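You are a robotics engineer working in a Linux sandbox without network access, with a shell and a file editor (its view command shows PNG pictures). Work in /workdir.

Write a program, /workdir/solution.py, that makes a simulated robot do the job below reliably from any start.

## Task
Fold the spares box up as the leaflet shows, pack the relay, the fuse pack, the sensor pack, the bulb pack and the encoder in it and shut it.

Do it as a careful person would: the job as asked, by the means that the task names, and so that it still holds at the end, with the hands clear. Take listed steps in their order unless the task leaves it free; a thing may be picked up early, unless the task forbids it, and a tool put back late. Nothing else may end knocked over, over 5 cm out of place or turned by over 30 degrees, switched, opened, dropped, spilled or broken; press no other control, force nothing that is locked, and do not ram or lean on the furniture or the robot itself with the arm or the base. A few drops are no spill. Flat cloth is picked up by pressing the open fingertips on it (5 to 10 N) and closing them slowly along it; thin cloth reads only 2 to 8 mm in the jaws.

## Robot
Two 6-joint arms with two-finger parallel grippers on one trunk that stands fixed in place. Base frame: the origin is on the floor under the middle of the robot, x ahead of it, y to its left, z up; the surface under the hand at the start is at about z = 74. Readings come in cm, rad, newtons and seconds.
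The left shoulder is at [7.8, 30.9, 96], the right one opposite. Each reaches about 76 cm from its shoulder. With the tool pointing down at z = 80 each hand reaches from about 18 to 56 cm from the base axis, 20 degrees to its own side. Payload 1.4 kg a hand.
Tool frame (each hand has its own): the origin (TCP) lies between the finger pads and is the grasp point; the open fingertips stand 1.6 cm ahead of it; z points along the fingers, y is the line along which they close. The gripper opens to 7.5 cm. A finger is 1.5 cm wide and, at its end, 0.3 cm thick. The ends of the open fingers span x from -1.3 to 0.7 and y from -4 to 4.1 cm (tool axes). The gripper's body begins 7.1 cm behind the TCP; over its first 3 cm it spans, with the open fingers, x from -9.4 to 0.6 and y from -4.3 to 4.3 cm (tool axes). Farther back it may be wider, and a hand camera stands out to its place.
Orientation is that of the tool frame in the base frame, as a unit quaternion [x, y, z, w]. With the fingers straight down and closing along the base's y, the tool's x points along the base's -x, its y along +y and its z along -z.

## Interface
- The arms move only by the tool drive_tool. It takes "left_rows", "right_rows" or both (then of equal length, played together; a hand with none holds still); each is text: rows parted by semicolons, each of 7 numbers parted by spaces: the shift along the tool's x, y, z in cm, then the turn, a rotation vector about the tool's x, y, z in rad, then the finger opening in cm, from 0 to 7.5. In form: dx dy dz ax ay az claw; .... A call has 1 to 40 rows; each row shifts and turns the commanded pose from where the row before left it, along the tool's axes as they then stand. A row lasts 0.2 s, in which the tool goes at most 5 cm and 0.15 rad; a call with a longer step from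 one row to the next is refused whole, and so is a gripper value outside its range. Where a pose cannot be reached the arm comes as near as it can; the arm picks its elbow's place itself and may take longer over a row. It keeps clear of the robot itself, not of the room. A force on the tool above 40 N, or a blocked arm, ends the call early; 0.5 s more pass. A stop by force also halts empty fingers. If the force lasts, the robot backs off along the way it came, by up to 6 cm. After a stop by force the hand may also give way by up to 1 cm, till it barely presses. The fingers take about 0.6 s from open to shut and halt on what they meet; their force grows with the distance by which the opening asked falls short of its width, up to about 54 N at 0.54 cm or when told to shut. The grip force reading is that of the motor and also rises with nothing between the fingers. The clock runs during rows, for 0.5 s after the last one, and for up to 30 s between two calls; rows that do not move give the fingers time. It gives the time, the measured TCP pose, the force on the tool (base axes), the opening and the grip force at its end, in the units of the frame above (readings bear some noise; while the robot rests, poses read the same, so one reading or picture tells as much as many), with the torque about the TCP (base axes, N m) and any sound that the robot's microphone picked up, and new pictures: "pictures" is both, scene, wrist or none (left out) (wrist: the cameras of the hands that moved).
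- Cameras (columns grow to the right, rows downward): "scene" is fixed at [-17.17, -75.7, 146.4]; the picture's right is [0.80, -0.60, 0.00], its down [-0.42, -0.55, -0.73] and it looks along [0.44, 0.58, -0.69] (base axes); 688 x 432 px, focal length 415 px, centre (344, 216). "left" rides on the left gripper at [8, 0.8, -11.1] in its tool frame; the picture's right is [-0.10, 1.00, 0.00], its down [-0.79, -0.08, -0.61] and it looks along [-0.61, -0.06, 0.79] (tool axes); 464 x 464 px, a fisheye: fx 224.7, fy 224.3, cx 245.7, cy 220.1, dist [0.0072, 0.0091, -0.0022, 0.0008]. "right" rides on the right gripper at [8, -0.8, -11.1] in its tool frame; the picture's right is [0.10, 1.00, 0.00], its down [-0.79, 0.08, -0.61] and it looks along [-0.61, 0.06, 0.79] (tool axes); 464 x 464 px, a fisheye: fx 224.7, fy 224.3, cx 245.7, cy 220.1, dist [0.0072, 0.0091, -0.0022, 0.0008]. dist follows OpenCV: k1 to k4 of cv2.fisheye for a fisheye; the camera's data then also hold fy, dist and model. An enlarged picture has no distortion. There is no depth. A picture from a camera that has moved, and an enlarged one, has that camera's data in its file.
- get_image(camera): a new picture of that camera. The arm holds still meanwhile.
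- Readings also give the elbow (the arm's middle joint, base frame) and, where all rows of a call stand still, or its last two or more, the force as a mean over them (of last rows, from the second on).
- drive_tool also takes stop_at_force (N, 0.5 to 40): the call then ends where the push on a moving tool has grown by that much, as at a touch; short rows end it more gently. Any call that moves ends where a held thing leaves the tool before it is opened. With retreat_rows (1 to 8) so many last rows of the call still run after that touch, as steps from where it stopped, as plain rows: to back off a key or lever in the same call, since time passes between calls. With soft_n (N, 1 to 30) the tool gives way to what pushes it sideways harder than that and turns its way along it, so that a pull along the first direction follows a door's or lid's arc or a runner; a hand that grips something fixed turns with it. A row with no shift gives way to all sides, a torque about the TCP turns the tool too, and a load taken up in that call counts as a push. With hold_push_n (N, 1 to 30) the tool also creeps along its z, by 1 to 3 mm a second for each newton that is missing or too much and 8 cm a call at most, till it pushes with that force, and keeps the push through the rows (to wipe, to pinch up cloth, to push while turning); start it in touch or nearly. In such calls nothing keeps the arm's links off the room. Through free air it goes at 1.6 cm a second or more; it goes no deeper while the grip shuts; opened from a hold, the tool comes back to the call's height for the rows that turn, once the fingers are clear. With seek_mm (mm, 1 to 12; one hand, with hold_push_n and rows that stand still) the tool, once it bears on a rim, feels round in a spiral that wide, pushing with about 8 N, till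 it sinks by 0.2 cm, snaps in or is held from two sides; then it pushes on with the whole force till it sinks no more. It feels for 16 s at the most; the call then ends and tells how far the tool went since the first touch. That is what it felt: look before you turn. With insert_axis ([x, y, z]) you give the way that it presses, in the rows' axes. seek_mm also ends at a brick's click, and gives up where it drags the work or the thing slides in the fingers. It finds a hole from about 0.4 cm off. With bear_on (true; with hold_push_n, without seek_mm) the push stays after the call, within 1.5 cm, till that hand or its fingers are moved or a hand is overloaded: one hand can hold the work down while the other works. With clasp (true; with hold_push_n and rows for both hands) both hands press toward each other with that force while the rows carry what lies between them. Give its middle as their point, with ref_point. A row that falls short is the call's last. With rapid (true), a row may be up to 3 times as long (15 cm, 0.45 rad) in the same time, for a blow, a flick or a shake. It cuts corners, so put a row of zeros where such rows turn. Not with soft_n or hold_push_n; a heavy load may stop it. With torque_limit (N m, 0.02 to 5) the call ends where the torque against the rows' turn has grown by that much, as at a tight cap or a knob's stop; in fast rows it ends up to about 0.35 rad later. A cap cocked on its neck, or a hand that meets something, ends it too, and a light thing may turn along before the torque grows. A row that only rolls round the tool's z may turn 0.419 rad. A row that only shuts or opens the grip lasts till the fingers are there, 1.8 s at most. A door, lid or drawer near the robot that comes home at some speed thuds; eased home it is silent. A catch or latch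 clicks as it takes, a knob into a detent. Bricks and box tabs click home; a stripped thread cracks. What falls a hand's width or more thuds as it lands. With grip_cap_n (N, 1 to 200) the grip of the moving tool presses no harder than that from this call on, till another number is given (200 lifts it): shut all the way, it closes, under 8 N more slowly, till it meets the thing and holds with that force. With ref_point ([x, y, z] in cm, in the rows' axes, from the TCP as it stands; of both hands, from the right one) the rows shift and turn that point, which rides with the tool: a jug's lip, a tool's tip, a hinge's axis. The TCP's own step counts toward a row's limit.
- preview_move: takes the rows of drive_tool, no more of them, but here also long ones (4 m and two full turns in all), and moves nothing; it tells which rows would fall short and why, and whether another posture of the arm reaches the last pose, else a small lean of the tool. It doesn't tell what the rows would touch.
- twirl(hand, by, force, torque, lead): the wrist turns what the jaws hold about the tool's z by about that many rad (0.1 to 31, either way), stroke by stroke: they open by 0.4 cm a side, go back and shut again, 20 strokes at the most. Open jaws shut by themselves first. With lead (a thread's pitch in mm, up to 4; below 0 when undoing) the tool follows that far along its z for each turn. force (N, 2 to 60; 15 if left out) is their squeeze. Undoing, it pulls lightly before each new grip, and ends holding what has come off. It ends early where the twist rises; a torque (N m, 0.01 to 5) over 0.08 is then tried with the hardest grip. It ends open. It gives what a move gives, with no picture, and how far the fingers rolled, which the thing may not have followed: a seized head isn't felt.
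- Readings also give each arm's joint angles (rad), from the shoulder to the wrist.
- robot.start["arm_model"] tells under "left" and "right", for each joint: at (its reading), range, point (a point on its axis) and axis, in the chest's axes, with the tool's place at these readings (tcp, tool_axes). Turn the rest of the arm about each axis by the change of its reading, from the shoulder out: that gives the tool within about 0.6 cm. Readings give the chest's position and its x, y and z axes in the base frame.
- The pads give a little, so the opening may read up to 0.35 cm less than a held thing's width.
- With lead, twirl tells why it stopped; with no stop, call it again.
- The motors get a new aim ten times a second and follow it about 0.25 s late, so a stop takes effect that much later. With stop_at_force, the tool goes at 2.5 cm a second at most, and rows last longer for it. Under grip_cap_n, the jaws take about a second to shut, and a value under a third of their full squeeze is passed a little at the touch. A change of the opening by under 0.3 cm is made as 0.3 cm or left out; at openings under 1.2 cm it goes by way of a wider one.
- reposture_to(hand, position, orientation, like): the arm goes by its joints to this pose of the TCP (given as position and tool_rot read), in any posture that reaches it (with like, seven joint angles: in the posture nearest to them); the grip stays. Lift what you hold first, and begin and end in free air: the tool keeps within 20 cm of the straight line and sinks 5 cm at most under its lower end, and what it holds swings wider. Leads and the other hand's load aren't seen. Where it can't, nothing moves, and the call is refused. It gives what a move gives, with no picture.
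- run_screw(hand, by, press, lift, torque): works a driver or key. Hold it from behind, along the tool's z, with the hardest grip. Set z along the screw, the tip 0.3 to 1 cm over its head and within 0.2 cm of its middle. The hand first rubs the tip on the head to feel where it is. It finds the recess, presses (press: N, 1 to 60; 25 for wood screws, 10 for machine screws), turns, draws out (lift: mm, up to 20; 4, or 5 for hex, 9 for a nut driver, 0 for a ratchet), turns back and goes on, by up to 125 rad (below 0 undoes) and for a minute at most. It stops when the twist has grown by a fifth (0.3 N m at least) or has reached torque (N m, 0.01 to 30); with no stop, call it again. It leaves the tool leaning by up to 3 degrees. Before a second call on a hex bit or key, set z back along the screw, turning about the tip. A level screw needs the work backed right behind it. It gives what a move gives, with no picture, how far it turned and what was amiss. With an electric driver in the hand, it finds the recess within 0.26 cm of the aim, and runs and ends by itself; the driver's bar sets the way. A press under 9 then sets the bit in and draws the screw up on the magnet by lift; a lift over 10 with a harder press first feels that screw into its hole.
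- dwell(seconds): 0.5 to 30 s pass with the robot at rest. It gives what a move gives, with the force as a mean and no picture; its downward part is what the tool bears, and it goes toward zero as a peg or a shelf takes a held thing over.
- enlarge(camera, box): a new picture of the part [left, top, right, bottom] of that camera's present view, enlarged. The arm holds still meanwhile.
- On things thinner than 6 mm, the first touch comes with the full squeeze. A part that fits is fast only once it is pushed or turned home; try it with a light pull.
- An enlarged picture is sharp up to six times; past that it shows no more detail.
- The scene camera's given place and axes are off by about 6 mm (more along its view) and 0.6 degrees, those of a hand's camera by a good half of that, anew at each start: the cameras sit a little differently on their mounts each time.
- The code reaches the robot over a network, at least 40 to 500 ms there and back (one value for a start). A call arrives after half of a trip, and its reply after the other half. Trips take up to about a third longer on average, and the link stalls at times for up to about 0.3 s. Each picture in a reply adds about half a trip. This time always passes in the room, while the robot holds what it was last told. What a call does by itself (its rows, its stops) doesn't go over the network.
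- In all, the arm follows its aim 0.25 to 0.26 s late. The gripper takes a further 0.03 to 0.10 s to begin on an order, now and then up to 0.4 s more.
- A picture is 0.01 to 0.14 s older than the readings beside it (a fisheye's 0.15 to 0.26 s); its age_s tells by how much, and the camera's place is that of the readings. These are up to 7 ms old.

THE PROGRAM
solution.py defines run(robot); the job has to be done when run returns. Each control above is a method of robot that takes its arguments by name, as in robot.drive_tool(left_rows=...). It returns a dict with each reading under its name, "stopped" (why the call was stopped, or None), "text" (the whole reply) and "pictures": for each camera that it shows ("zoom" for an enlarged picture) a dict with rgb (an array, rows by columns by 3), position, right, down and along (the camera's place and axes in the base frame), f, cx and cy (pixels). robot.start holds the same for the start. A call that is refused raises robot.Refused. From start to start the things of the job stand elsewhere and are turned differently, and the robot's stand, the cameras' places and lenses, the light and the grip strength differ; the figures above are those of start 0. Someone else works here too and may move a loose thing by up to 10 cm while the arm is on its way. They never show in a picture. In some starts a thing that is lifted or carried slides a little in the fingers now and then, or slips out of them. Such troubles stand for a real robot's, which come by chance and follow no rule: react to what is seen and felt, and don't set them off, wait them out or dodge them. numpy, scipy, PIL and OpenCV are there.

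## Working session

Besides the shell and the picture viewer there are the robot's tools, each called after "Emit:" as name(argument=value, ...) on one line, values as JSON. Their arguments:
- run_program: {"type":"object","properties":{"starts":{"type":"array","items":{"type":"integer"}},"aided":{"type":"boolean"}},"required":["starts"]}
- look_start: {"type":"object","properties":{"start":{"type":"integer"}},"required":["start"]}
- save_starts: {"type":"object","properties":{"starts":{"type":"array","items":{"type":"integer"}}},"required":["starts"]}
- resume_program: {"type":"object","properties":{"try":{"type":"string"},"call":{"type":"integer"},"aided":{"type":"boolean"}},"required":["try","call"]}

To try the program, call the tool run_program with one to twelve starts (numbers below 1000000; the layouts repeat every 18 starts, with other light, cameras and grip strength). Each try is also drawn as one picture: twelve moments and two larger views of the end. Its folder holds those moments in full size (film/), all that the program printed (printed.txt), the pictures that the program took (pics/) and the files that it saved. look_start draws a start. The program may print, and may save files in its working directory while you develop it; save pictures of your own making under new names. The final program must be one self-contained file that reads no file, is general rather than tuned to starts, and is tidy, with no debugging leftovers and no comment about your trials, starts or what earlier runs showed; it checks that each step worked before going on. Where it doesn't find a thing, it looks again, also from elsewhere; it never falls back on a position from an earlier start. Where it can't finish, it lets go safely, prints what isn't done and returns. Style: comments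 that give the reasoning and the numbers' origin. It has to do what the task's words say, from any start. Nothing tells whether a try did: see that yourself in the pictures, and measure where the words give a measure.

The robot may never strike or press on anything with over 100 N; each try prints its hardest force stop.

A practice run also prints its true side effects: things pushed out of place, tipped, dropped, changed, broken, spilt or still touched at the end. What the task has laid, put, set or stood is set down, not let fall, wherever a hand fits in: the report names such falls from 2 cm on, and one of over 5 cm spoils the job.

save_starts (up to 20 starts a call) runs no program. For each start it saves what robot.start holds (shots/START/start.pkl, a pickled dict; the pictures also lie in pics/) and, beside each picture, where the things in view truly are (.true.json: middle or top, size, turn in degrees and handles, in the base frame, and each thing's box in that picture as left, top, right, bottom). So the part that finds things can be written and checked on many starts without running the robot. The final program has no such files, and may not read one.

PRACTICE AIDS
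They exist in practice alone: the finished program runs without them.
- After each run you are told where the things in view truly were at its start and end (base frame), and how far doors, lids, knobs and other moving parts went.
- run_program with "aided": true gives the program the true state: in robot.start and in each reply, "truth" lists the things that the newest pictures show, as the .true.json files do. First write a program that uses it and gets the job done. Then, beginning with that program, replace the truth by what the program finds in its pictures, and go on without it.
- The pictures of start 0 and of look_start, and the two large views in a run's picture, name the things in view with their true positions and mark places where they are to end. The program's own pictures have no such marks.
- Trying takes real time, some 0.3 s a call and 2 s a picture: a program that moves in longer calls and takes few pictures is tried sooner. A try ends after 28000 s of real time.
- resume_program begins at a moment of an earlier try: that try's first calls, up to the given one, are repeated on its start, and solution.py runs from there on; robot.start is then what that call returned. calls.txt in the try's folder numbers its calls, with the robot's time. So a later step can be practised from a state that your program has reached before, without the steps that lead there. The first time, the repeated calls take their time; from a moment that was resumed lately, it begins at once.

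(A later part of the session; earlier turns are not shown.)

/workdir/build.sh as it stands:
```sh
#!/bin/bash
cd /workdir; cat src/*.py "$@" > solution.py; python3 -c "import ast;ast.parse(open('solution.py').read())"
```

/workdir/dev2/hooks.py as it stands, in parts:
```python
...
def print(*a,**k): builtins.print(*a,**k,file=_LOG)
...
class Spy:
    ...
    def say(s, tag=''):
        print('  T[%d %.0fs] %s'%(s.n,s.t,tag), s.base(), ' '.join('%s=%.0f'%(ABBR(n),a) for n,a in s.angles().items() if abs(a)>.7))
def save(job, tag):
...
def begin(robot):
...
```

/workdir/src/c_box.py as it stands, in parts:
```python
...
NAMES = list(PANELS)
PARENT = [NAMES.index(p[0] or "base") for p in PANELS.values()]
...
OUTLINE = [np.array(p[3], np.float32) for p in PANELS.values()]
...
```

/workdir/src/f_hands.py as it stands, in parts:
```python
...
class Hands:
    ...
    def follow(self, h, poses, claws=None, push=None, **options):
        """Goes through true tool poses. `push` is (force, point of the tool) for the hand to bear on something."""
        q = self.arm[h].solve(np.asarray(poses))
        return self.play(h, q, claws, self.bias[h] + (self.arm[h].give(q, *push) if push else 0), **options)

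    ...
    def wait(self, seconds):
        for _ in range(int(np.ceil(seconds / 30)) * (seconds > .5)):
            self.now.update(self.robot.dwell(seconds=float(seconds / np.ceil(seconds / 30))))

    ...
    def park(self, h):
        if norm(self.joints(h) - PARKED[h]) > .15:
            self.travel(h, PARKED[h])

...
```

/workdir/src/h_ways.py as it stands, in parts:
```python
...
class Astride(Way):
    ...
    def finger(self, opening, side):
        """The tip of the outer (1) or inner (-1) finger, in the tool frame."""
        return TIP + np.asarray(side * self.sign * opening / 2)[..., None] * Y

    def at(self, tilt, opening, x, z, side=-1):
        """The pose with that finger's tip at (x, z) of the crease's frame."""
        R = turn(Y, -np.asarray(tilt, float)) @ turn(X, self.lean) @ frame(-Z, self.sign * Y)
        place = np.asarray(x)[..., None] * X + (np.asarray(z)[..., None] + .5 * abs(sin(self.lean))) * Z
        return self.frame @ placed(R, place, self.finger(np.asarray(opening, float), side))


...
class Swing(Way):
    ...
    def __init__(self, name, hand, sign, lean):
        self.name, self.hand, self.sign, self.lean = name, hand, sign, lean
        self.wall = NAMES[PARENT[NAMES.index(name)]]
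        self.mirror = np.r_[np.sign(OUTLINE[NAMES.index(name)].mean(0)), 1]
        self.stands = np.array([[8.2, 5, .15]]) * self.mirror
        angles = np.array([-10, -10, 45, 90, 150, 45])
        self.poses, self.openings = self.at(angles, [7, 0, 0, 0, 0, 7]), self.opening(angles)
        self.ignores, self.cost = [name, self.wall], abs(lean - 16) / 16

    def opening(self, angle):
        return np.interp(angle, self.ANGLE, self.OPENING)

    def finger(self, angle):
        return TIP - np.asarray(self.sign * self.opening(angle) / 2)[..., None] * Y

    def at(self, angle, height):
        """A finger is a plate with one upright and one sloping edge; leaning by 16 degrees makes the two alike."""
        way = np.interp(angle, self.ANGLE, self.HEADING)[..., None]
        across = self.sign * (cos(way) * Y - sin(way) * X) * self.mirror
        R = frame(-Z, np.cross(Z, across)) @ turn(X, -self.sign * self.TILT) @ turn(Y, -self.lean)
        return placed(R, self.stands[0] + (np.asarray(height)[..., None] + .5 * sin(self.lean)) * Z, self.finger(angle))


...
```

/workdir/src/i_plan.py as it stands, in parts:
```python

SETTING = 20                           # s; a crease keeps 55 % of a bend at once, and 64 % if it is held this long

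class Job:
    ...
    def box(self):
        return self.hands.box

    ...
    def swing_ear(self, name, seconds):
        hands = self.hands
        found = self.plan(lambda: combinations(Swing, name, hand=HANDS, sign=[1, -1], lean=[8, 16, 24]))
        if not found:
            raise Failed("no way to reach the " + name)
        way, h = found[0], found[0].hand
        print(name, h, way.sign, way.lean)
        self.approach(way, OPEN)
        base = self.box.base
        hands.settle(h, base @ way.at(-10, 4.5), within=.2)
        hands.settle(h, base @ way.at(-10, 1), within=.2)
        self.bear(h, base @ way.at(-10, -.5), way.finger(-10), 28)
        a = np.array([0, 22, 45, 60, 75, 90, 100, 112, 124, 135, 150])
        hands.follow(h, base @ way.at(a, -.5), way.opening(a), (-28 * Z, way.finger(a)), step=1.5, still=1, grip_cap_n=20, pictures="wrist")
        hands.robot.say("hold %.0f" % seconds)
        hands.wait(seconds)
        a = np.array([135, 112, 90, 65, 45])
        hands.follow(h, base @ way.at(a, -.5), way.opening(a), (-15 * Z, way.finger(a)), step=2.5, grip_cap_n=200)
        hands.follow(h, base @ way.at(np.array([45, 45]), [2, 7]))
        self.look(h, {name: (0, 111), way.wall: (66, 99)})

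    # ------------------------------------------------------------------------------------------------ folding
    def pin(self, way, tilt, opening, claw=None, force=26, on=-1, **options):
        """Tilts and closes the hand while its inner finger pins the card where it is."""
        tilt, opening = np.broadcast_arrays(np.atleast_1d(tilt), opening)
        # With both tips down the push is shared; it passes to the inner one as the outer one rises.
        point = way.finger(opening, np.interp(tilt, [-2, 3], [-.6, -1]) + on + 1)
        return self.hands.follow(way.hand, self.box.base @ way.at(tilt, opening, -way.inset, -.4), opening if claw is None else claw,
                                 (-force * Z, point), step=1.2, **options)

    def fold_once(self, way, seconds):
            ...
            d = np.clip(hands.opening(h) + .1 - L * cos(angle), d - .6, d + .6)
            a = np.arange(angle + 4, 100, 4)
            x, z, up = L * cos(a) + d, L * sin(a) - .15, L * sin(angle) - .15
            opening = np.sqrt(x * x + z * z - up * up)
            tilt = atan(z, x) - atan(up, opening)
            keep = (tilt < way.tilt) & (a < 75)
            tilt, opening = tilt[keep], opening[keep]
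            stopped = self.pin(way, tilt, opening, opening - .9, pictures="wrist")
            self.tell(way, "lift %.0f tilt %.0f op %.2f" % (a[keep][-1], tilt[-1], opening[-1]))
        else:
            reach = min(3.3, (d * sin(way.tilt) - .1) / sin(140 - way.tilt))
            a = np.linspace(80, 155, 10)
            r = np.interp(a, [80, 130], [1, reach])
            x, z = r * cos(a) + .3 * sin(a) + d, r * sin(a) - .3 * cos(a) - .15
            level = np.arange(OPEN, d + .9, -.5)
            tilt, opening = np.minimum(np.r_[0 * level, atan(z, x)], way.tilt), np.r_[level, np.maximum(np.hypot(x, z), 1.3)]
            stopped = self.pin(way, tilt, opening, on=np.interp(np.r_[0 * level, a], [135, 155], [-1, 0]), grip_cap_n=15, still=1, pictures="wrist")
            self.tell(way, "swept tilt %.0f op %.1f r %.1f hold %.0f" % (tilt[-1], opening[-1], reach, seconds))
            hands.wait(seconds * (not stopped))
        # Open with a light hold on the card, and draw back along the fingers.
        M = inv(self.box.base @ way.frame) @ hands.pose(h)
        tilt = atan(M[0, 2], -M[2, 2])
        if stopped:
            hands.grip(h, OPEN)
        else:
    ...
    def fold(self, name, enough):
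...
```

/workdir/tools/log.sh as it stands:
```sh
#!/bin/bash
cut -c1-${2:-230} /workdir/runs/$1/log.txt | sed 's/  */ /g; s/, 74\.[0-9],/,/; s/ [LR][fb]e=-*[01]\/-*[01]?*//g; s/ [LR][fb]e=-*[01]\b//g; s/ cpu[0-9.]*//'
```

Emit:
resume_program(try="017_start17", call=34, aided=true)

```text
start 17: the program ran to its end; ended at 726 s after 236 calls; force stops 1, the hardest at 40 N; side effects: none; picture: runs/035_start17/film.png
truly, at the start (base frame, cm): spares box middle [39.9, -12.5, 74.1], turned 154.0 degrees; relay middle [29.3, 21.8, 75.1], turned 90.0 degrees; spares box inside top [39.8, -12.7, 74.3], turned 154.0 degrees; fuse pack middle [22.9, 12.3, 74.9], turned 36.0 degrees; sensor pack middle [33.9, 12.2, 75.1], turned 84.0 degrees; bulb pack middle [66.1, 18.2, 75.0], turned -96.0 degrees; encoder middle [55.9, 17.6, 75.2], turned 4.0 degrees; spares box right side middle [29.0, -7.2, 74.1], turned to 0.0 degrees (shut 90.0, open 0.0); processor middle [41.1, 28.2, 76.0], turned -90.0 degrees; processor fan middle [30.1, 31.0, 74.7], turned -90.0 degrees; spares box right front ear middle [33.8, 2.4, 74.1], turned to -0.0 degrees (shut 90.0, open 0.0); spares box right back ear middle [24.4, -16.6, 74.1], turned to 0.0 degrees (shut 90.0, open 0.0); coin cell middle [47.1, 28.2, 76.0], turned -90.0 degrees; spares box front wall middle [44.5, -3.0, 74.1], turned to -0.0 degrees (shut 90.0, open 0.0); spares box back wall middle [35.2, -22.0, 74.1], turned to -0.0 degrees (shut 90.0, open 0.0); spares box wall top middle [45.7, -0.6, 74.1], turned to -0.0 degrees (shut 90.0, open 0.0)
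truly, at the end (base frame, cm): spares box middle [37.7, -15.0, 74.2], turned 140.0 degrees; relay middle [29.3, 21.8, 75.1], turned 90.0 degrees; spares box inside top [37.6, -15.1, 74.3], turned 140.0 degrees; fuse pack middle [22.9, 12.3, 74.9], turned 36.0 degrees; sensor pack middle [33.9, 12.2, 75.1], turned 84.0 degrees; bulb pack middle [66.1, 18.2, 75.0], turned -96.0 degrees; encoder middle [55.9, 17.6, 75.2], turned 4.0 degrees; spares box inner wall middle [47.8, -2.7, 74.7], turned to 0.2 degrees (shut 90.0, open 0.0); spares box wall top middle [46.2, -4.7, 74.2], turned to 10.1 degrees (shut 90.0, open 0.0); spares box front wall middle [44.4, -6.8, 74.2], turned to -0.1 degrees (shut 90.0, open 0.0); spares box right front ear middle [37.2, -4.0, 77.2], turned to 83.5 degrees (shut 90.0, open 0.0); spares box left front ear middle [49.0, -13.4, 77.3], turned to 76.5 degrees (shut 90.0, open 0.0); spares box right side middle [29.8, -8.5, 76.5], turned to 76.1 degrees (shut 90.0, open 0.0); spares box left side middle [45.7, -21.6, 76.4], turned to 71.3 degrees (shut 90.0, open 0.0); spares box right back ear middle [26.7, -16.3, 77.1], turned to 86.5 degrees (shut 90.0, open 0.0); leaflet middle [70.5, -12.8, 87.3], turned -83.0 degrees
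truly, parts that move: spares box right side turns from 90 (shut) to 0 (open) degrees: 0 at the start, 0 to 142 on the way, 76.1 at the end; spares box right front ear turns from 90 (shut) to 0 (open) degrees: -0 at the start, -16.8 to 144.4 on the way, 83.5 at the end; spares box right back ear turns from 90 (shut) to 0 (open) degrees: 0 at the start, -16.8 to 146 on the way, 86.5 at the end; spares box front wall turns from 90 (shut) to 0 (open) degrees: -0 at the start, -0.2 to 0.7 on the way, -0.1 at the end; spares box back wall turns from 90 (shut) to 0 (open) degrees: -0 at the start, -0.9 to 0.4 on the way, -0 at the end; spares box wall top turns from 90 (shut) to 0 (open) degrees: -0 at the start, -0.1 to 31.5 on the way, 10.1 at the end; spares box inner wall turns from 90 (shut) to 0 (open) degrees: 0 at the start, -0.1 to 14.8 on the way, 0.2 at the end; spares box left front ear turns from 90 (shut) to 0 (open) degrees: -0 at the start, -27.9 to 130.3 on the way, 76.5 at the end
```

```bash
cd /workdir; tools/log.sh 035_start17 | grep -v "bear\|down \|squeeze" | cut -c1-200
```

```text
restored /workdir/runs/017_start17/ck_34_survey.pkl 0.000
right side right 5 1 0 42 inset 2.08
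 look[37 104s] r ok d [ 0.09 -0. -0.04] 0.0 at [ 38.9 -12.4] 153 true (39.9, -12.5, 154.0, 0)
 lift 56 tilt 41 op 6.08: in [-1.54 0.16 -0.25] out [2.44 0.21 3.14] tilt 40.4 op 5.22 g5 F [-5 1 25] T[44 121s] (39.9, -12.6, 154.0, 0) Rside=53
 look[47 126s] r ok d [-0.31 -0.12 0.07] 0.0 at [ 39.2 -12.4] 153 true (40.1, -12.7, 154.0, 0) Rside=24/25
right side right 5 1 0 42 inset 2.52
 lift 73 tilt 31 op 5.59: in [-2.36 0.34 -0.27] out [1.78 0.37 2.11] tilt 29.8 op 4.77 g3 F [-2 -2 30] T[54 138s] (40.1, -12.7, 154.0, 0) Rside=82
 look[57 143s] r ok d [ 0.02 0.01 -0.01] 0.1 at [ 39.2 -12.4] 153 true (40.1, -12.7, 154.0, 0) Rside=40/39
right side right 5 1 0 42 inset 3.16
 [63] STOP stopped in row 24 (right hand): the held thing left the tool; the commanded pose is now the measured one
 swept tilt 34 op 1.7 r 2.0 hold 0: in [-1.39 0.97 1.29] out [-0.16 0.9 2.29] tilt 39.3 op 1.59 g1 F [1 1 3] T[63 156s] (40.3, -13.7, 152.0, 0) Rside=108
 look[66 161s] r ok d [-2.01 0.9 -0.03] -3.0 at [ 40.6 -14.1] 150 true (41.5, -14.3, 151.0, 0) Rside=69/69
right side right 5 1 0 42 inset 5.16
 [73] STOP stopped in row 20 (right hand): the held thing left the tool; the commanded pose is now the measured one
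 swept tilt 33 op 2.7 r 3.3 hold 20: in [-3.02 1.18 1.55] out [-0.91 1. 3.33] tilt 40.4 op 2.77 g2 F [4 0 5] T[73 175s] (42.0, -15.1, 152.0, 0) Rside=106
 look[76 179s] r ok d [-1.04 0.36 0.01] 0.6 at [ 41.3 -15. ] 151 true (42.1, -15.1, 152.0, 0) Rside=75/74
right side right 5 1 0 42 inset 5.60
 swept tilt 29 op 3.1 r 3.3 hold 20: in [-5.22 0.13 -0.26] out [-2.39 0.16 1.43] tilt 30.8 op 3.29 g2 F [ 6 1 26] T[83 192s] (42.0, -15.1, 152.0, 0) Rside=141 Rbe=-13 Rfe=-13
 look[87 218s] r ok d [ 0.14 -0.02 -0.02] 0.2 at [ 41.2 -14.9] 151 true (42.0, -15.1, 152.0, 0) Rside=84/85/-4/-4
NO WAY right side
left side right 2.5 -1 15 42 inset 2.08
 look[89 222s] r ok d [-0.07 0.12 0.02] 0.0 at [ 41.2 -15. ] 151 true (42.0, -15.1, 152.0, 0) Rside=85/85/-4?/-4?
 lift 57 tilt 40 op 6.18: in [-2.95 -0.77 -0.89] out [ 1.14 -0.61 2.1 ] tilt 35.7 op 5.07 g0 F [ 2 1 28] T[95 234s] (42.3, -15.3, 152.0, 0) Rside=85
 look[98 240s] r ok d [-0.11 0.38 -0.03] -0.1 at [ 41.1 -15.4] 151 true (41.9, -15.4, 152.0, 0) Rside=85/85 Rfe=-2/-4?/-4? Lside=-2/0
left side right 2.5 -1 15 42 inset 2.08
 lift 56 tilt 41 op 6.07: in [-2.29 -0.5 -0.78] out [ 1.78 -0.36 2.48] tilt 38.3 op 5.22 g4 F [ 0 1 30] T[106 255s] (41.9, -15.4, 152.0, 0) Lside=52 Rside=84
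 look[109 261s] r ok d [0.48 0.24 0.02] 0.1 at [ 40.6 -15.4] 151 true (41.3, -15.4, 152.0, 0) Rside=84/84 Rfe=-3/-4?/-4? Lside=26/24
left side right 5 -1 0 42 inset 2.50
 lift 72 tilt 31 op 5.56: in [-2.85 -0.47 -0.67] out [ 1.59 -0.46 1.87] tilt 29.8 op 5.11 g8 F [ 2 1 27] T[116 274s] (41.3, -15.4, 152.0, 0) Lside=74 Rside=84 Rbe=-4
 look[119 279s] r ok d [ 0.17 0.21 -0. ] -0.3 at [ 40.3 -15.5] 151 true (41.1, -15.4, 152.0, 0) Rside=85/84 Rfe=-3/-4?/-4 Lside=38/36
left side right 5 -1 0 42 inset 3.00
 swept tilt 34 op 1.7 r 1.9 hold 0: in [-3.6 -0.47 -0.79] out [-2.09 -0.42 0.21] tilt 33.6 op 1.81 g5 F [-3 1 27] T[125 292s] (41.1, -15.4, 152.0, 0) Lside=137 Lbe=-5 Lfe=-5 Rside=84 Rbe=-4
 look[128 298s] r ok d [0.22 0.03 0.02] 0.0 at [ 40.1 -15.4] 151 true (40.9, -15.4, 152.0, 0) Rside=84/84 Rfe=-3/-4?/-4 Lside=73/72
left side right 5 -1 0 42 inset 5.39
 swept tilt 31 op 2.9 r 3.3 hold 20: in [-5.86 -0.45 -0.64] out [-3.17 -0.4 1.01] tilt 31.6 op 3.15 g5 F [-3 1 26] T[133 309s] (40.9, -15.4, 152.0, 0) Lside=143 Lbe=-16 Rside=84 Lfe=-16 Rbe=-4
 look[137 335s] r ok d [ 0.29 0.08 -0.02] -0.0 at [ 39.8 -15.3] 151 true (40.7, -15.3, 152.0, 0) Rside=84/84 Rfe=-3/-4?/-4 Lside=88/8822
NO WAY left side
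CK 137 sides 335s
draw left side right 4 -1 0 [ 37.8 -11.34] 102.97630892399451
 drawn: in [-10.03 -3.36 1.98] out [-9.91 -3.49 1.98] tilt 0.1 op 0.18 g60 F [ 6 2 -5]
 look[148 351s] r ok d [-0.09 -0.77 0.02] -0.6 at [ 38.5 -11.3] 102 true (39.2, -11.3, 103.0, 0) Rside=84/84 Rfe=-4/-4?/-4 Lside=87/8822
right back ear right 1 8
 look[150 354s] r ok d [ 0.39 0.34 -0.07] 0.2 at [ 38. -11.] 102 true (39.2, -11.3, 103.0, 0) back=1/0 Rside=85/84 Rfe=-4/-4 Rbe=-3/-4 Lside=87/882?2
 [156] STOP stopped in row 20 (right hand): the held thing left the tool; the commanded pose is now the measured one
 T[156 367s] hold 20 (39.6, -10.6, 110.0, 0) Rbe=124 Rside=64 Rfe=-4 Lside=87 Lbe=-12
 look[160 393s] r ok d [ 0.37 -0.84 0.02] 6.7 at [ 38.8 -10.5] 109 true (39.6, -10.6, 110.0, 0) back=1/0 Rside=70/68 Rfe=-5/-4 Rbe=71/73 Lside=87/872?2
right back ear left -1 8
 look[164 404s] l ok d [0.04 0.2 0.01] 0.1 at [ 38.6 -10.5] 109 true (39.6, -10.6, 110.0, 0) back=2/0 Rside=70/68 Rfe=-4/-4 Rbe=73/73 Lside=88/872?2
 T[170 416s] hold 20 (39.6, -10.5, 110.0, 0) Rbe=145 Rside=72 Rfe=-4 Lside=87 Lbe=-12
 look[174 442s] l ok d [ 0.49 -0.14 -0.01] 0.3 at [ 38.5 -10. ] 109 true (39.3, -10.0, 110.0, 0) back=1/0 Rside=70/70 Rfe=-3/-4 Rbe=87/87 Lside=88/872?2
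draw left side right 4 -1 0 [ 38.55 -13.98] 133.42675642067712
 look[177 451s] r ok d [0.04 0.09 0.04] 0.2 at [ 38.5 -10. ] 110 true (39.3, -10.0, 110.0, 0) back=1/0 Rside=70/70? Rfe=-3/-4? Rbe=86/87 Lside=88/872 Lbe=2/-12
 drawn: in [4.53 2.65 1.95] out [4.7 2.72 1.94] tilt -0.1 op 0.18 g60 F [-2 0 1]
 look[186 462s] r ok d [-0.07 -0.37 0.04] -0.6 at [ 38.6 -13.9] 133 true (39.3, -13.8, 134.0, 0) back=1/-0 Rside=70/70? Rfe=-4/-4? Rbe=85/87 Lside=88/882 Lbe=2/-12
left back ear right -1 16
 look[188 466s] r ok d [ 0.03 -0.06 -0.04] 0.1 at [ 38.6 -13.8] 133 true (39.3, -13.8, 134.0, 0) lid=-1/0 Rside=70/70 Rfe=-4/-4? Rbe=85/87 Lside=89/882 Lbe=2/-12
 T[194 478s] hold 20 (39.7, -13.8, 131.0, 0) Lbe=124 Lside=74 Rbe=87 Lfe=-12 Rside=70
 look[198 504s] r ok d [-0.29 -0.3 0.01] -2.3 at [ 39. -13.8] 131 true (39.7, -13.8, 131.0, 0) front=1/0 lid=-1/-0 Rside=70/70 Rfe=-4/-4? Rbe=85/87 Lside=72/712 Lbe=71/72
left back ear right -1 16
 look[200 507s] r ok d [-0.07 0.06 -0.02] 0.0 at [ 39. -13.9] 131 true (39.7, -13.8, 131.0, 0) front=1/0 lid=-1/-0 Rside=70/70 Rfe=-4/-4? Rbe=85/87 Lside=71/712 Lbe=71/72
 T[204 517s] hold 20 (39.7, -14.0, 131.0, 0) Lbe=129 Lside=71 Rbe=87 Lfe=-11 Rside=70
 look[208 543s] r ok d [0.05 0.1 0.01] -0.5 at [ 38.9 -14. ] 130 true (39.6, -14.0, 131.0, 0) front=1/0 back=1/0 lid=-1/-0 Rside=70/70 Rfe=-4/-4? Rbe=85/87 Lside=72/711 Lbe=75/77
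left front ear right 1 8
 look[210 548s] r ok d [ 0.22 0.1 -0.02] 0.2 at [ 38.7 -13.9] 130 true (39.6, -14.0, 131.0, 0) front=2/0 lid=-2/-0? Rside=69/70? Rfe=-4/-4 Rbe=85/87? Lside=72/711 Lbe=77/77
 T[218 561s] hold 20 (39.6, -15.0, 136.0, 0) Lfe=125 Lside=64 Lbe=76 Rfe=-4 Rside=70
 look[222 587s] r ok d [-0.8 0.85 0.01] 6.2 at [ 38.6 -15. ] 137 true (39.4, -15.1, 137.0, 0) front=2/0 lid=-1/-0? Rside=69/70 Rfe=-4/-4 Rbe=85/87? Lside=74/71 Lfe=74/74 Lbe=77/76
left front ear right 1 16
 look[224 591s] r ok d [-0. -0. -0.03] 0.1 at [ 38.6 -15. ] 137 true (39.4, -15.1, 137.0, 0) front=2/0 lid=-1/-0? Rside=69/70? Rfe=-4/-4 Rbe=85/87? Lside=72/71 Lfe=74/74 Lbe=77/76
 T[231 604s] hold 20 (39.4, -15.3, 138.0, 0) Lfe=130 Lside=73 Lbe=76 Rside=70 Rfe=-4
 look[235 630s] r ok d [-0.22 0.17 0.07] 1.3 at [ 38.6 -15.3] 138 true (39.4, -15.4, 138.0, 0) front=2/1 lid=-1/-0? Rside=69/70 Rfe=-4/-4 Rbe=85/87? Lside=73/71 Lfe=77/77 Lbe=77/76
right front ear left 1 16
 look[238 639s] l ok d [-0.01 0.03 -0.12] -0.0 at [ 38.6 -15.3] 138 true (39.4, -15.4, 138.0, 0) front=1/1 back=1/0 lid=-1/-0? Rside=69/70 Rfe=-3/-4 Rbe=86/87 Lside=71/71 Lfe=77/77 Lbe=77/76?
 T[242 649s] hold 20 (39.3, -15.3, 138.0, 0) Rfe=144 Rside=70 Rbe=87 Lfe=77 Lside=71
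 look[246 676s] l ok d [ 0.35 -0.17 0.04] 0.4 at [ 38.4 -14.9] 138 true (39.1, -15.0, 139.0, 0) front=1/1 back=1/0 lid=-1/-0? Rside=68/70 Rfe=89/86 Rbe=86/87 Lside=71/71 Lfe=78/77 Lbe=77/76?
CK 246 ears 676s
inner left 2.5 1 -15 42 inset 1.90
 look[248 680s] l ok d [ 0.14 0.11 -0.03] -0.2 at [ 38.3 -14.9] 138 true (39.1, -15.0, 139.0, 0) back=1/0? lid=-1/-0? Rside=70/70 Rfe=85/86 Rbe=86/87 Lside=71/71 Lfe=78/77 Lbe=77/76?
 [253] STOP stopped in row 2 (left hand): the force on the tool passed its limit at 40 N (the readings are from after the stop); the commanded pose is now the measured one
 [254] STOP stopped in row 15 (left hand): the arm was blocked (hand on something outside); the commanded pose is now the measured one
 [255] STOP stopped in row 17 (left hand): the arm was blocked (hand on something outside); the commanded pose is now the measured one
 lift 47 tilt 39 op 5.87: in [-0.67 0.15 0.06] out [4.46 0.15 1.37] tilt 14.3 op 5.29 g0 F [-6 6 4] T[255 695s] (39.1, -15.1, 139.0, 0) Rfe=86 Lfe=77 Rside=70 Lside=71 Rbe=87
 look[258 699s] l ok d [-0.13 0.42 0.09] 0.4 at [ 38.1 -15.3] 138 true (38.8, -15.4, 139.0, 0) front=1/0 top=-11/0 inner=13/0 back=1/0? lid=-1/-0? Rside=70/70 Rfe=85/86 Rbe=86/87 Lside=71/71 Lfe=77/77
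inner left 2.5 1 -15 42 inset 1.90
 lift 52 tilt 40 op 6.08: in [-0.87 0.43 -0.69] out [3.07 0.48 2.51] tilt 39.2 op 5.07 g3 F [ 1 4 27] T[267 720s] (38.9, -15.1, 139.0, 0) inner=15 top=32 Rfe=82 Lfe=76 Rside=74 Lside=71 Rbe=86
 look[270 726s] l ok d [ 1.07 0.5 -0.04] 1.7 at [ 37. -15.] 140 true (37.7, -15.0, 140.0, 0) top=6/10 inner=4/0 back=1/-0? lid=-1/-0? Rside=75/76 Rfe=84/84 Rbe=86/86 Lside=71/71 Lfe=77/76 Lbe=77/76?
inner right 2.5 1 0 42 inset 1.98
Traceback (most recent call last):
 File "solution.py", line 1364, in run
 job.fold("inner",80)
 ~~~~~~~~^^^^^^^^^^^^
 File "solution.py", line 1194, in fold
 self.fold_once(way, SETTING * (way.angle > 50))
 ~~~~~~~~~~~~~~^^^^^^^^^^^^^^^^^^^^^^^^^^^^^^^^^
 File "solution.py", line 1142, in fold_once
 self.approach(way, OPEN)
 ~~~~~~~~~~~~~^^^^^^^^^^^
 File "solution.py", line 1066, in approach
 hands.park(OTHER[h])
 ~~~~~~~~~~^^^^^^^^^^
 File "solution.py", line 714, in park
 self.travel(h, PARKED[h])
 ~~~~~~~~~~~^^^^^^^^^^^^^^
 File "solution.py", line 704, in travel
 raise Failed("no free way for the %s hand" % h)
<run_path>.Failed: no free way for the left hand
```

```bash
cd /workdir && python3 - <<'EOF'
p='src/i_plan.py';s=open(p).read()
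s=s.replace('SETTING = 20 ','SETTING = 10 ')
s=s.replace('a = np.linspace(80, 155, 10)','a = np.linspace(80, 149, 10)')
s=s.replace('[135, 155], [-1, 0])','[135, 149], [-1, -.8])')
s=s.replace('force=26, on=-1','force=27, on=-1')
s=s.replace('''self.fold_once(way, SETTING * (way.angle > 50))''','''self.fold_once(way, SETTING)''')
s=s.replace('''            self.tell(way, "lift %.0f tilt %.0f op %.2f" % (a[keep][-1], tilt[-1], opening[-1]))
''','''            self.tell(way, "lift %.0f tilt %.0f op %.2f" % (a[keep][-1], tilt[-1], opening[-1]))
            hands.wait(3 * (not stopped))
''')
s=s.replace('lean=[8, 16, 24]))','lean=[2, 8]))')
s=s.replace('''            hands.wait(seconds)
''','''            hands.wait(seconds)
''')
s=s.replace('''        a = np.array([0, 22, 45, 60, 75, 90, 100, 112, 124, 135, 150])
        hands.follow(h, base @ way.at(a, -.5), way.opening(a), (-28 * Z, way.finger(a)), step=1.5, still=1, grip_cap_n=20, pictures="wrist")
        hands.robot.say("hold %.0f" % seconds)
        hands.wait(seconds)
''','''        for a in ([0, 22], [45], [60, 75, 90], [100, 112, 124, 135, 150]):
            a = np.array(a)
            stopped = hands.follow(h, base @ way.at(a, -.5), way.opening(a), (-28 * Z, way.finger(a)), step=1.5, grip_cap_n=20, pictures="wrist")
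            hands.robot.say("a=%d" % a[-1])
        hands.wait(seconds * (not stopped))
''')
open(p,'w').write(s)
p='src/h_ways.py';s=open(p).read()
s=s.replace('''        self.name, self.hand, self.sign, self.lean = name, hand, sign, lean
        self.wall = NAMES[PARENT[NAMES.index(name)]]
        self.mirror = np.r_[np.sign(OUTLINE[NAMES.index(name)].mean(0)), 1]
''','''        self.name, self.hand, self.sign = name, hand, sign
        self.wall = NAMES[PARENT[NAMES.index(name)]]
        self.mirror = np.r_[np.sign(OUTLINE[NAMES.index(name)].mean(0)), 1]
        self.lean = lean if sign * self.mirror.prod() < 0 else 38 - lean
''')
s=s.replace('''[name, self.wall], abs(lean - 16) / 16''','''[name, self.wall], abs(lean - 6) / 16''')
open(p,'w').write(s)
EOF
cat > dev2/x2.py <<'EOF'

def run(robot):
    job,tag=begin(robot);job.hands.robot.cheat=True
    try:
        job.hands.park('left')
        for name in ('right side','left side'):
            job.fold(name,82)
        save(job,'sides')
        for name in ('left front ear','right front ear'):
            for k in range(2):
                if job.box[name]<78: job.swing_ear(name,SETTING)
        save(job,'ears')
        job.fold("inner",70)
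        save(job,'inner')
    except Exception: print(traceback.format_exc()[-900:])
EOF
./build.sh dev2/hooks.py dev2/x2.py
```

```text
(no output)
```

Emit:
run_program(starts=[17,6,3,5,8,11], aided=true)

```text
start 17: the program ran to its end; ended at 531 s after 232 calls; force stops 2, the hardest at 40 N; side effects: none; picture: runs/036_start17/film.png
truly, at the start (base frame, cm): spares box middle [39.9, -12.5, 74.1], turned 154.0 degrees; relay middle [29.3, 21.8, 75.1], turned 90.0 degrees; spares box inside top [39.8, -12.7, 74.3], turned 154.0 degrees; fuse pack middle [22.9, 12.3, 74.9], turned 36.0 degrees; sensor pack middle [33.9, 12.2, 75.1], turned 84.0 degrees; bulb pack middle [66.1, 18.2, 75.0], turned -96.0 degrees; encoder middle [55.9, 17.6, 75.2], turned 4.0 degrees; spares box right side middle [29.0, -7.2, 74.1], turned to 0.0 degrees (shut 90.0, open 0.0); processor middle [41.1, 28.2, 76.0], turned -90.0 degrees; processor fan middle [30.1, 31.0, 74.7], turned -90.0 degrees; spares box right front ear middle [33.8, 2.4, 74.1], turned to -0.0 degrees (shut 90.0, open 0.0); spares box right back ear middle [24.4, -16.6, 74.1], turned to 0.0 degrees (shut 90.0, open 0.0); coin cell middle [47.1, 28.2, 76.0], turned -90.0 degrees; spares box front wall middle [44.5, -3.0, 74.1], turned to -0.0 degrees (shut 90.0, open 0.0); spares box back wall middle [35.2, -22.0, 74.1], turned to -0.0 degrees (shut 90.0, open 0.0); spares box wall top middle [45.7, -0.6, 74.1], turned to -0.0 degrees (shut 90.0, open 0.0)
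truly, at the end (base frame, cm): spares box middle [39.9, -24.2, 74.2], turned -170.0 degrees; relay middle [29.3, 21.8, 75.1], turned 90.0 degrees; spares box inside top [40.0, -24.4, 74.3], turned -170.0 degrees; fuse pack middle [22.9, 12.3, 74.9], turned 36.0 degrees; sensor pack middle [33.9, 12.2, 75.1], turned 84.0 degrees; bulb pack middle [66.1, 18.2, 75.0], turned -96.0 degrees; encoder middle [55.9, 17.6, 75.2], turned 4.0 degrees; spares box inner wall middle [37.7, -10.8, 77.1], turned to 6.6 degrees (shut 90.0, open 0.0); spares box wall top middle [37.8, -11.3, 74.5], turned to 71.6 degrees (shut 90.0, open 0.0); spares box front wall middle [38.2, -13.8, 74.2], turned to -0.0 degrees (shut 90.0, open 0.0); spares box right front ear middle [31.2, -17.6, 77.3], turned to 87.6 degrees (shut 90.0, open 0.0); spares box left front ear middle [45.8, -14.3, 77.1], turned to 69.3 degrees (shut 90.0, open 0.0); spares box right side middle [29.8, -25.9, 76.5], turned to 74.2 degrees (shut 90.0, open 0.0); spares box left side middle [49.9, -22.6, 76.5], turned to 78.4 degrees (shut 90.0, open 0.0); spares box back wall middle [41.7, -34.7, 74.2], turned to 0.0 degrees (shut 90.0, open 0.0); spares box right back ear middle [31.5, -36.3, 76.5], turned to -0.0 degrees (shut 90.0, open 0.0)
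truly, parts that move: spares box right side turns from 90 (shut) to 0 (open) degrees: 0 at the start, 0 to 138.8 on the way, 74.2 at the end; spares box right front ear turns from 90 (shut) to 0 (open) degrees: -0 at the start, -9 to 147.2 on the way, 87.6 at the end; spares box right back ear turns from 90 (shut) to 0 (open) degrees: 0 at the start, -8.9 to 0.1 on the way, -0 at the end; spares box front wall turns from 90 (shut) to 0 (open) degrees: -0 at the start, -1.8 to 0.4 on the way, -0 at the end; spares box back wall turns from 90 (shut) to 0 (open) degrees: -0 at the start, -0.3 to 0.5 on the way, 0 at the end; spares box wall top turns from 90 (shut) to 0 (open) degrees: -0 at the start, -0 to 121.7 on the way, 71.6 at the end; spares box inner wall turns from 90 (shut) to 0 (open) degrees: 0 at the start, 0 to 17.7 on the way, 6.6 at the end; spares box left side turns from 90 (shut) to 0 (open) degrees: 0 at the start, 0 to 140.4 on the way, 78.4 at the end

start 6: the program ran to its end; ended at 523 s after 222 calls; force stops 2, the hardest at 40 N; side effects: none; picture: runs/036_start6/film.png
truly, at the start (base frame, cm): spares box middle [41.3, -9.2, 74.1], turned -175.0 degrees; relay middle [25.2, 11.3, 75.1], turned -124.0 degrees; spares box inside top [41.4, -9.4, 74.3], turned -175.0 degrees; fuse pack middle [32.4, 21.8, 74.9], turned -107.0 degrees; sensor pack middle [41.8, 17.6, 75.1], turned -118.0 degrees; bulb pack middle [64.5, 19.7, 75.0], turned 35.0 degrees; encoder middle [33.7, 14.4, 75.2], turned -2.0 degrees; spares box right side middle [29.3, -10.2, 74.1], turned to 0.0 degrees (shut 90.0, open 0.0); processor fan middle [30.1, 31.0, 74.7], turned -90.0 degrees; processor middle [41.1, 28.2, 76.0], turned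 -90.0 degrees; spares box right back ear middle [30.2, -20.7, 74.1], turned to 0.0 degrees (shut 90.0, open 0.0); spares box right front ear middle [28.4, 0.5, 74.1], turned to -0.0 degrees (shut 90.0, open 0.0); spares box back wall middle [42.2, -19.7, 74.1], turned to -0.0 degrees (shut 90.0, open 0.0); red memory module middle [40.4, 39.2, 76.4], turned -90.0 degrees; coin cell middle [47.1, 28.2, 76.0], turned -90.0 degrees; spares box front wall middle [40.4, 1.3, 74.1], turned to -0.0 degrees (shut 90.0, open 0.0)
truly, at the end (base frame, cm): spares box middle [39.3, -12.5, 74.2], turned -169.0 degrees; relay middle [25.2, 11.3, 75.1], turned -124.0 degrees; spares box inside top [39.3, -12.6, 74.3], turned -169.0 degrees; fuse pack middle [32.4, 21.8, 74.9], turned -107.0 degrees; sensor pack middle [41.8, 17.6, 75.1], turned -118.0 degrees; bulb pack middle [64.5, 19.7, 75.0], turned 35.0 degrees; encoder middle [33.7, 14.4, 75.2], turned -2.0 degrees; spares box inner wall middle [36.7, 1.0, 77.1], turned to 1.3 degrees (shut 90.0, open 0.0); spares box wall top middle [36.8, 0.3, 74.5], turned to 75.2 degrees (shut 90.0, open 0.0); spares box front wall middle [37.3, -2.1, 74.2], turned to -0.0 degrees (shut 90.0, open 0.0); spares box right front ear middle [30.6, -6.0, 77.1], turned to 86.0 degrees (shut 90.0, open 0.0); spares box left front ear middle [44.9, -2.8, 77.1], turned to 78.5 degrees (shut 90.0, open 0.0); spares box right side middle [29.3, -14.4, 76.5], turned to 77.3 degrees (shut 90.0, open 0.0); spares box left side middle [49.2, -10.6, 76.5], turned to 78.6 degrees (shut 90.0, open 0.0); spares box back wall middle [41.3, -22.9, 74.1], turned to 0.0 degrees (shut 90.0, open 0.0); spares box right back ear middle [31.3, -24.7, 76.5],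 turned to -0.2 degrees (shut 90.0, open 0.0)
truly, parts that move: spares box right side turns from 90 (shut) to 0 (open) degrees: 0 at the start, 0 to 138.1 on the way, 77.3 at the end; spares box right back ear turns from 90 (shut) to 0 (open) degrees: 0 at the start, -7.4 to 0.2 on the way, -0.2 at the end; spares box right front ear turns from 90 (shut) to 0 (open) degrees: -0 at the start, -7.4 to 144.9 on the way, 86 at the end; spares box back wall turns from 90 (shut) to 0 (open) degrees: -0 at the start, -0.3 to 0.6 on the way, 0 at the end; spares box front wall turns from 90 (shut) to 0 (open) degrees: -0 at the start, -1.1 to 0.5 on the way, -0 at the end; spares box wall top turns from 90 (shut) to 0 (open) degrees: -0 at the start, -0.1 to 127.5 on the way, 75.2 at the end; spares box inner wall turns from 90 (shut) to 0 (open) degrees: 0 at the start, -0.7 to 14.1 on the way, 1.3 at the end; spares box right lid wing turns from 90 (shut) to 0 (open) degrees: 0 at the start, 0 to 0.2 on the way, 0.2 at the end

start 3: the program ran to its end; ended at 528 s after 210 calls; force stops 0; side effects: none; picture: runs/036_start3/film.png
truly, at the start (base frame, cm): spares box middle [39.9, -5.3, 74.1], turned 159.0 degrees; relay middle [31.7, 17.0, 75.1], turned 62.0 degrees; spares box inside top [39.8, -5.5, 74.3], turned 159.0 degrees; fuse pack middle [42.0, 24.6, 74.9], turned 57.0 degrees; sensor pack middle [50.2, 22.0, 75.1], turned 42.0 degrees; bulb pack middle [31.6, 27.1, 75.0], turned 131.0 degrees; encoder middle [67.1, 23.1, 75.2], turned -4.0 degrees; spares box right side middle [28.6, -1.1, 74.1], turned to 0.0 degrees (shut 90.0, open 0.0); processor fan middle [35.1, 36.0, 74.7], turned -90.0 degrees; spares box right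 back ear middle [24.9, -11.0, 74.1], turned to 0.0 degrees (shut 90.0, open 0.0); processor middle [46.1, 33.2, 76.0], turned -90.0 degrees; spares box back wall middle [36.2, -15.2, 74.1], turned to -0.0 degrees (shut 90.0, open 0.0); coin cell middle [52.1, 33.2, 76.0], turned -90.0 degrees; red memory module middle [45.4, 44.2, 76.4], turned -90.0 degrees; spares box right front ear middle [32.3, 9.0, 74.1], turned to -0.0 degrees (shut 90.0, open 0.0); spares box right lid wing middle [22.2, -21.1, 74.1], turned to 0.0 degrees (shut 90.0, open 0.0)
truly, at the end (base frame, cm): spares box middle [40.0, -12.3, 74.2], turned 172.0 degrees; relay middle [31.7, 17.0, 75.1], turned 62.0 degrees; spares box inside top [40.0, -12.5, 74.3], turned 172.0 degrees; fuse pack middle [42.0, 24.6, 74.9], turned 57.0 degrees; sensor pack middle [50.2, 22.0, 75.1], turned 42.0 degrees; bulb pack middle [31.6, 27.1, 75.0], turned 131.0 degrees; encoder middle [67.1, 23.1, 75.2], turned -4.0 degrees; spares box inner wall middle [41.8, 1.1, 77.1], turned to 5.1 degrees (shut 90.0, open 0.0); spares box wall top middle [41.7, 0.6, 74.5], turned to 75.2 degrees (shut 90.0, open 0.0); spares box front wall middle [41.4, -1.9, 74.2], turned to 0.0 degrees (shut 90.0, open 0.0); spares box right front ear middle [33.8, -3.4, 77.1], turned to 84.9 degrees (shut 90.0, open 0.0); spares box left front ear middle [48.5, -5.0, 77.2], turned to 78.1 degrees (shut 90.0, open 0.0); spares box right side middle [29.9, -11.0, 76.5], turned to 78.5 degrees (shut 90.0, open 0.0); spares box left side middle [50.1, -13.7, 76.5], turned to 76.2 degrees (shut 90.0, open 0.0); spares box back wall middle [38.6, -22.8, 74.2], turned to -0.1 degrees (shut 90.0, open 0.0); spares box right back ear middle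 [28.2, -21.4, 76.4], turned to -7.6 degrees (shut 90.0, open 0.0)
truly, parts that move: spares box right side turns from 90 (shut) to 0 (open) degrees: 0 at the start, 0 to 142.9 on the way, 78.5 at the end; spares box right back ear turns from 90 (shut) to 0 (open) degrees: 0 at the start, -19.1 to 0.2 on the way, -7.6 at the end; spares box back wall turns from 90 (shut) to 0 (open) degrees: -0 at the start, -0.3 to 0.3 on the way, -0.1 at the end; spares box right front ear turns from 90 (shut) to 0 (open) degrees: -0 at the start, -19.1 to 143.5 on the way, 84.9 at the end; spares box right lid wing turns from 90 (shut) to 0 (open) degrees: 0 at the start, 0 to 0 on the way, -0 at the end; spares box front wall turns from 90 (shut) to 0 (open) degrees: -0 at the start, -0.2 to 0.4 on the way, 0 at the end; spares box lid turns from 90 (shut) to 0 (open) degrees: -0 at the start, -0.3 to -0 on the way, 0 at the end; spares box wall top turns from 90 (shut) to 0 (open) degrees: -0 at the start, -0 to 127.5 on the way, 75.2 at the end

start 5: the program ran to its end; ended at 550 s after 245 calls; force stops 3, the hardest at 40 N; side effects: none; picture: runs/036_start5/film.png
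truly, at the start (base frame, cm): spares box middle [37.7, -9.3, 74.1], turned -167.0 degrees; relay middle [53.0, -0.2, 75.1], turned -76.0 degrees; spares box inside top [37.8, -9.5, 74.3], turned -167.0 degrees; fuse pack middle [32.6, 15.1, 74.9], turned -113.0 degrees; sensor pack middle [20.3, 13.5, 75.1], turned 58.0 degrees; bulb pack middle [46.0, 16.3, 75.0], turned 172.0 degrees; encoder middle [55.0, 15.5, 75.2], turned 41.0 degrees; processor middle [36.1, 23.2, 76.0], turned -90.0 degrees; coin cell middle [42.1, 23.2, 76.0], turned -90.0 degrees; spares box right side middle [26.0, -12.0, 74.1], turned to 0.0 degrees (shut 90.0, open 0.0); purple licence dongle middle [47.8, 23.2, 76.9], turned -90.0 degrees; spares box right back ear middle [28.4, -22.3, 74.1], turned to 0.0 degrees (shut 90.0, open 0.0); spares box inner wall middle [34.1, 6.3, 74.1], turned to 0.0 degrees (shut 90.0, open 0.0); spares box back wall middle [40.1, -19.6, 74.1], turned to -0.0 degrees (shut 90.0, open 0.0); processor fan middle [25.1, 26.0, 74.7], turned -90.0 degrees; spares box right front ear middle [23.5, -1.6, 74.1], turned to -0.0 degrees (shut 90.0, open 0.0)
truly, at the end (base frame, cm): spares box middle [37.9, -10.5, 74.2], turned -175.0 degrees; relay middle [53.3, -0.2, 75.1], turned -78.0 degrees; spares box inside top [37.9, -10.7, 74.3], turned -175.0 degrees; fuse pack middle [32.6, 15.1, 74.9], turned -113.0 degrees; sensor pack middle [20.3, 13.5, 75.1], turned 58.0 degrees; bulb pack middle [46.0, 16.3, 75.0], turned 172.0 degrees; encoder middle [55.0, 15.5, 75.2], turned 41.0 degrees; spares box inner wall middle [36.7, 3.1, 77.1], turned to 4.1 degrees (shut 90.0, open 0.0); spares box wall top middle [36.8, 2.5, 74.5], turned to 74.3 degrees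 (shut 90.0, open 0.0); spares box front wall middle [37.0, 0.0, 74.2], turned to 0.0 degrees (shut 90.0, open 0.0); spares box right front ear middle [29.9, -3.2, 77.2], turned to 86.2 degrees (shut 90.0, open 0.0); spares box left front ear middle [44.8, -1.5, 77.3], turned to 77.9 degrees (shut 90.0, open 0.0); spares box right side middle [27.7, -11.4, 76.5], turned to 76.7 degrees (shut 90.0, open 0.0); spares box left side middle [48.2, -9.6, 76.5], turned to 72.1 degrees (shut 90.0, open 0.0); processor middle [36.1, 23.2, 76.0], turned -90.0 degrees; coin cell middle [42.1, 23.2, 76.0], turned -90.0 degrees
truly, parts that move: spares box right side turns from 90 (shut) to 0 (open) degrees: 0 at the start, 0 to 135.7 on the way, 76.7 at the end; spares box right back ear turns from 90 (shut) to 0 (open) degrees: 0 at the start, -2.6 to 0.5 on the way, -1 at the end; spares box inner wall turns from 90 (shut) to 0 (open) degrees: 0 at the start, -0.1 to 15.1 on the way, 4.1 at the end; spares box back wall turns from 90 (shut) to 0 (open) degrees: -0 at the start, -0.4 to 0.3 on the way, -0.4 at the end; spares box right front ear turns from 90 (shut) to 0 (open) degrees: -0 at the start, -2.6 to 145.6 on the way, 86.2 at the end; spares box front wall turns from 90 (shut) to 0 (open) degrees: -0 at the start, -0.2 to 0.3 on the way, 0 at the end; spares box wall top turns from 90 (shut) to 0 (open) degrees: -0 at the start, -0 to 126 on the way, 74.3 at the end; spares box left side turns from 90 (shut) to 0 (open) degrees: 0 at the start, 0 to 118.3 on the way, 72.1 at the end

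start 8: the program ran to its end; ended at 540 s after 227 calls; force stops 0; side effects: none; picture: runs/036_start8/film.png
truly, at the start (base frame, cm): spares box middle [35.7, -8.8, 74.1], turned -158.0 degrees; relay middle [23.9, 14.4, 75.1], turned 60.0 degrees; spares box inside top [35.7, -9.0, 74.3], turned -158.0 degrees; fuse pack middle [25.3, 21.1, 74.9], turned 144.0 degrees; sensor pack middle [33.7, 18.4, 75.1], turned 169.0 degrees; bulb pack middle [64.8, 15.5, 75.0], turned 2.0 degrees; encoder middle [56.6, 14.1, 75.2], turned -169.0 degrees; spares box front wall middle [31.7, 1.0, 74.1], turned to -0.0 degrees (shut 90.0, open 0.0); spares box right front ear middle [20.5, -3.4, 74.1], turned to -0.0 degrees (shut 90.0, open 0.0); spares box wall top middle [30.6, 3.5, 74.1], turned to -0.0 degrees (shut 90.0, open 0.0); spares box inner wall middle [29.6, 6.0, 74.1], turned to 0.0 degrees (shut 90.0, open 0.0); spares box right side middle [24.5, -13.4, 74.1], turned to 0.0 degrees (shut 90.0, open 0.0); processor fan middle [30.1, 31.0, 74.7], turned -90.0 degrees; processor middle [41.1, 28.2, 76.0], turned -90.0 degrees; spares box left front ear middle [42.8, 5.7, 74.1], turned to -0.0 degrees (shut 90.0, open 0.0); red memory module middle [40.4, 39.2, 76.4], turned -90.0 degrees
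truly, at the end (base frame, cm): spares box middle [37.6, -12.3, 74.2], turned -179.0 degrees; relay middle [23.9, 14.4, 75.1], turned 60.0 degrees; spares box inside top [37.7, -12.4, 74.3], turned -179.0 degrees; fuse pack middle [25.3, 21.1, 74.9], turned 144.0 degrees; sensor pack middle [33.7, 18.4, 75.1], turned 169.0 degrees; bulb pack middle [64.8, 15.5, 75.0], turned 2.0 degrees; encoder middle [56.6, 14.1, 75.2], turned -169.0 degrees; spares box inner wall middle [37.3, 1.5, 76.7], turned to 73.8 degrees (shut 90.0, open 0.0); spares box wall top middle [37.3, 1.1, 74.2], turned to 13.3 degrees (shut 90.0, open 0.0); spares box front wall middle [37.4, -1.7, 74.2], turned to 0.0 degrees (shut 90.0, open 0.0); spares box right front ear middle [30.2, -4.4, 77.1], turned to 86.0 degrees (shut 90.0, open 0.0); spares box left front ear middle [44.8, -3.7, 77.1], turned to 78.8 degrees (shut 90.0, open 0.0); spares box right side middle [27.5, -12.5, 76.5], turned to 78.8 degrees (shut 90.0, open 0.0); spares box left side middle [47.8, -12.0, 76.5], turned to 78.4 degrees (shut 90.0, open 0.0); spares box back wall middle [37.9, -22.8, 74.2], turned to -0.0 degrees (shut 90.0, open 0.0); spares box right back ear middle [27.8, -23.0, 76.5], turned to -0.2 degrees (shut 90.0, open 0.0)
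truly, parts that move: spares box front wall turns from 90 (shut) to 0 (open) degrees: -0 at the start, -1.3 to 0.2 on the way, 0 at the end; spares box right front ear turns from 90 (shut) to 0 (open) degrees: -0 at the start, -13.4 to 144.4 on the way, 86 at the end; spares box wall top turns from 90 (shut) to 0 (open) degrees: -0 at the start, -0 to 30.3 on the way, 13.3 at the end; spares box inner wall turns from 90 (shut) to 0 (open) degrees: 0 at the start, 0 to 125.2 on the way, 73.8 at the end; spares box right side turns from 90 (shut) to 0 (open) degrees: 0 at the start, 0 to 140.9 on the way, 78.8 at the end; spares box left front ear turns from 90 (shut) to 0 (open) degrees: -0 at the start, -9.4 to 135.5 on the way, 78.8 at the end; spares box left side turns from 90 (shut) to 0 (open) degrees: 0 at the start, -0.1 to 139.1 on the way, 78.4 at the end; spares box back wall turns from 90 (shut) to 0 (open) degrees: -0 at the start, -0.4 to 1.8 on the way, -0 at the end

start 11: the program ran to its end; ended at 524 s after 249 calls; force stops 4, the hardest at 43 N; side effects: none; picture: runs/036_start11/film.png
truly, at the start (base frame, cm): spares box middle [44.3, -16.5, 74.1], turned -178.0 degrees; relay middle [35.6, 18.9, 75.1], turned -123.0 degrees; spares box inside top [44.3, -16.7, 74.3], turned -178.0 degrees; fuse pack middle [35.2, 8.0, 74.9], turned 112.0 degrees; sensor pack middle [48.7, 11.9, 75.1], turned 52.0 degrees; bulb pack middle [68.8, 7.7, 75.0], turned -130.0 degrees; encoder middle [59.1, 11.5, 75.2], turned -174.0 degrees; spares box right side middle [32.2, -17.0, 74.1], turned to 0.0 degrees (shut 90.0, open 0.0); spares box right front ear middle [31.8, -6.3, 74.1], turned to -0.0 degrees (shut 90.0,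 open 0.0); processor fan middle [40.1, 26.0, 74.7], turned -90.0 degrees; spares box right back ear middle [32.7, -27.5, 74.1], turned to 0.0 degrees (shut 90.0, open 0.0); spares box front wall middle [43.8, -5.9, 74.1], turned to -0.0 degrees (shut 90.0, open 0.0); spares box wall top middle [43.7, -3.2, 74.1], turned to -0.0 degrees (shut 90.0, open 0.0); spares box back wall middle [44.7, -27.1, 74.1], turned to -0.0 degrees (shut 90.0, open 0.0); processor middle [51.1, 23.2, 76.0], turned -90.0 degrees; spares box inner wall middle [43.6, -0.5, 74.1], turned to 0.0 degrees (shut 90.0, open 0.0)
truly, at the end (base frame, cm): spares box middle [39.3, -20.0, 74.2], turned 179.0 degrees; relay middle [35.6, 18.9, 75.1], turned -123.0 degrees; spares box inside top [39.3, -20.2, 74.3], turned 179.0 degrees; fuse pack middle [35.2, 8.0, 74.9], turned 112.0 degrees; sensor pack middle [48.7, 11.9, 75.1], turned 52.0 degrees; bulb pack middle [68.8, 7.7, 75.0], turned -130.0 degrees; encoder middle [59.1, 11.5, 75.2], turned -174.0 degrees; spares box inner wall middle [39.5, -6.3, 76.7], turned to 76.2 degrees (shut 90.0, open 0.0); spares box wall top middle [39.4, -6.7, 74.2], turned to 11.6 degrees (shut 90.0, open 0.0); spares box front wall middle [39.4, -9.4, 74.2], turned to 0.0 degrees (shut 90.0, open 0.0); spares box right front ear middle [31.9, -11.9, 77.3], turned to 86.6 degrees (shut 90.0, open 0.0); spares box left front ear middle [47.9, -11.3, 77.6], turned to 71.5 degrees (shut 90.0, open 0.0); spares box right side middle [29.0, -19.9, 76.5], turned to 74.1 degrees (shut 90.0, open 0.0); spares box left side middle [50.2, -20.1, 76.2], turned to 59.0 degrees (shut 90.0, open 0.0); spares box back wall middle [39.2, -30.6, 74.2], turned to -0.0 degrees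 (shut 90.0, open 0.0); spares box right back ear middle [28.9, -30.4, 76.4], turned to -0.7 degrees (shut 90.0, open 0.0)
truly, parts that move: spares box right side turns from 90 (shut) to 0 (open) degrees: 0 at the start, 0 to 140.3 on the way, 74.1 at the end; spares box right front ear turns from 90 (shut) to 0 (open) degrees: -0 at the start, -12.1 to 146 on the way, 86.6 at the end; spares box right back ear turns from 90 (shut) to 0 (open) degrees: 0 at the start, -12.1 to 0.2 on the way, -0.7 at the end; spares box front wall turns from 90 (shut) to 0 (open) degrees: -0 at the start, -0.8 to 0.3 on the way, 0 at the end; spares box wall top turns from 90 (shut) to 0 (open) degrees: -0 at the start, -0 to 26.5 on the way, 11.6 at the end; spares box back wall turns from 90 (shut) to 0 (open) degrees: -0 at the start, -0.4 to 0.3 on the way, -0 at the end; spares box inner wall turns from 90 (shut) to 0 (open) degrees: 0 at the start, 0 to 128.9 on the way, 76.2 at the end; spares box right lid wing turns from 90 (shut) to 0 (open) degrees: 0 at the start, 0 to 0 on the way, 0 at the end
```

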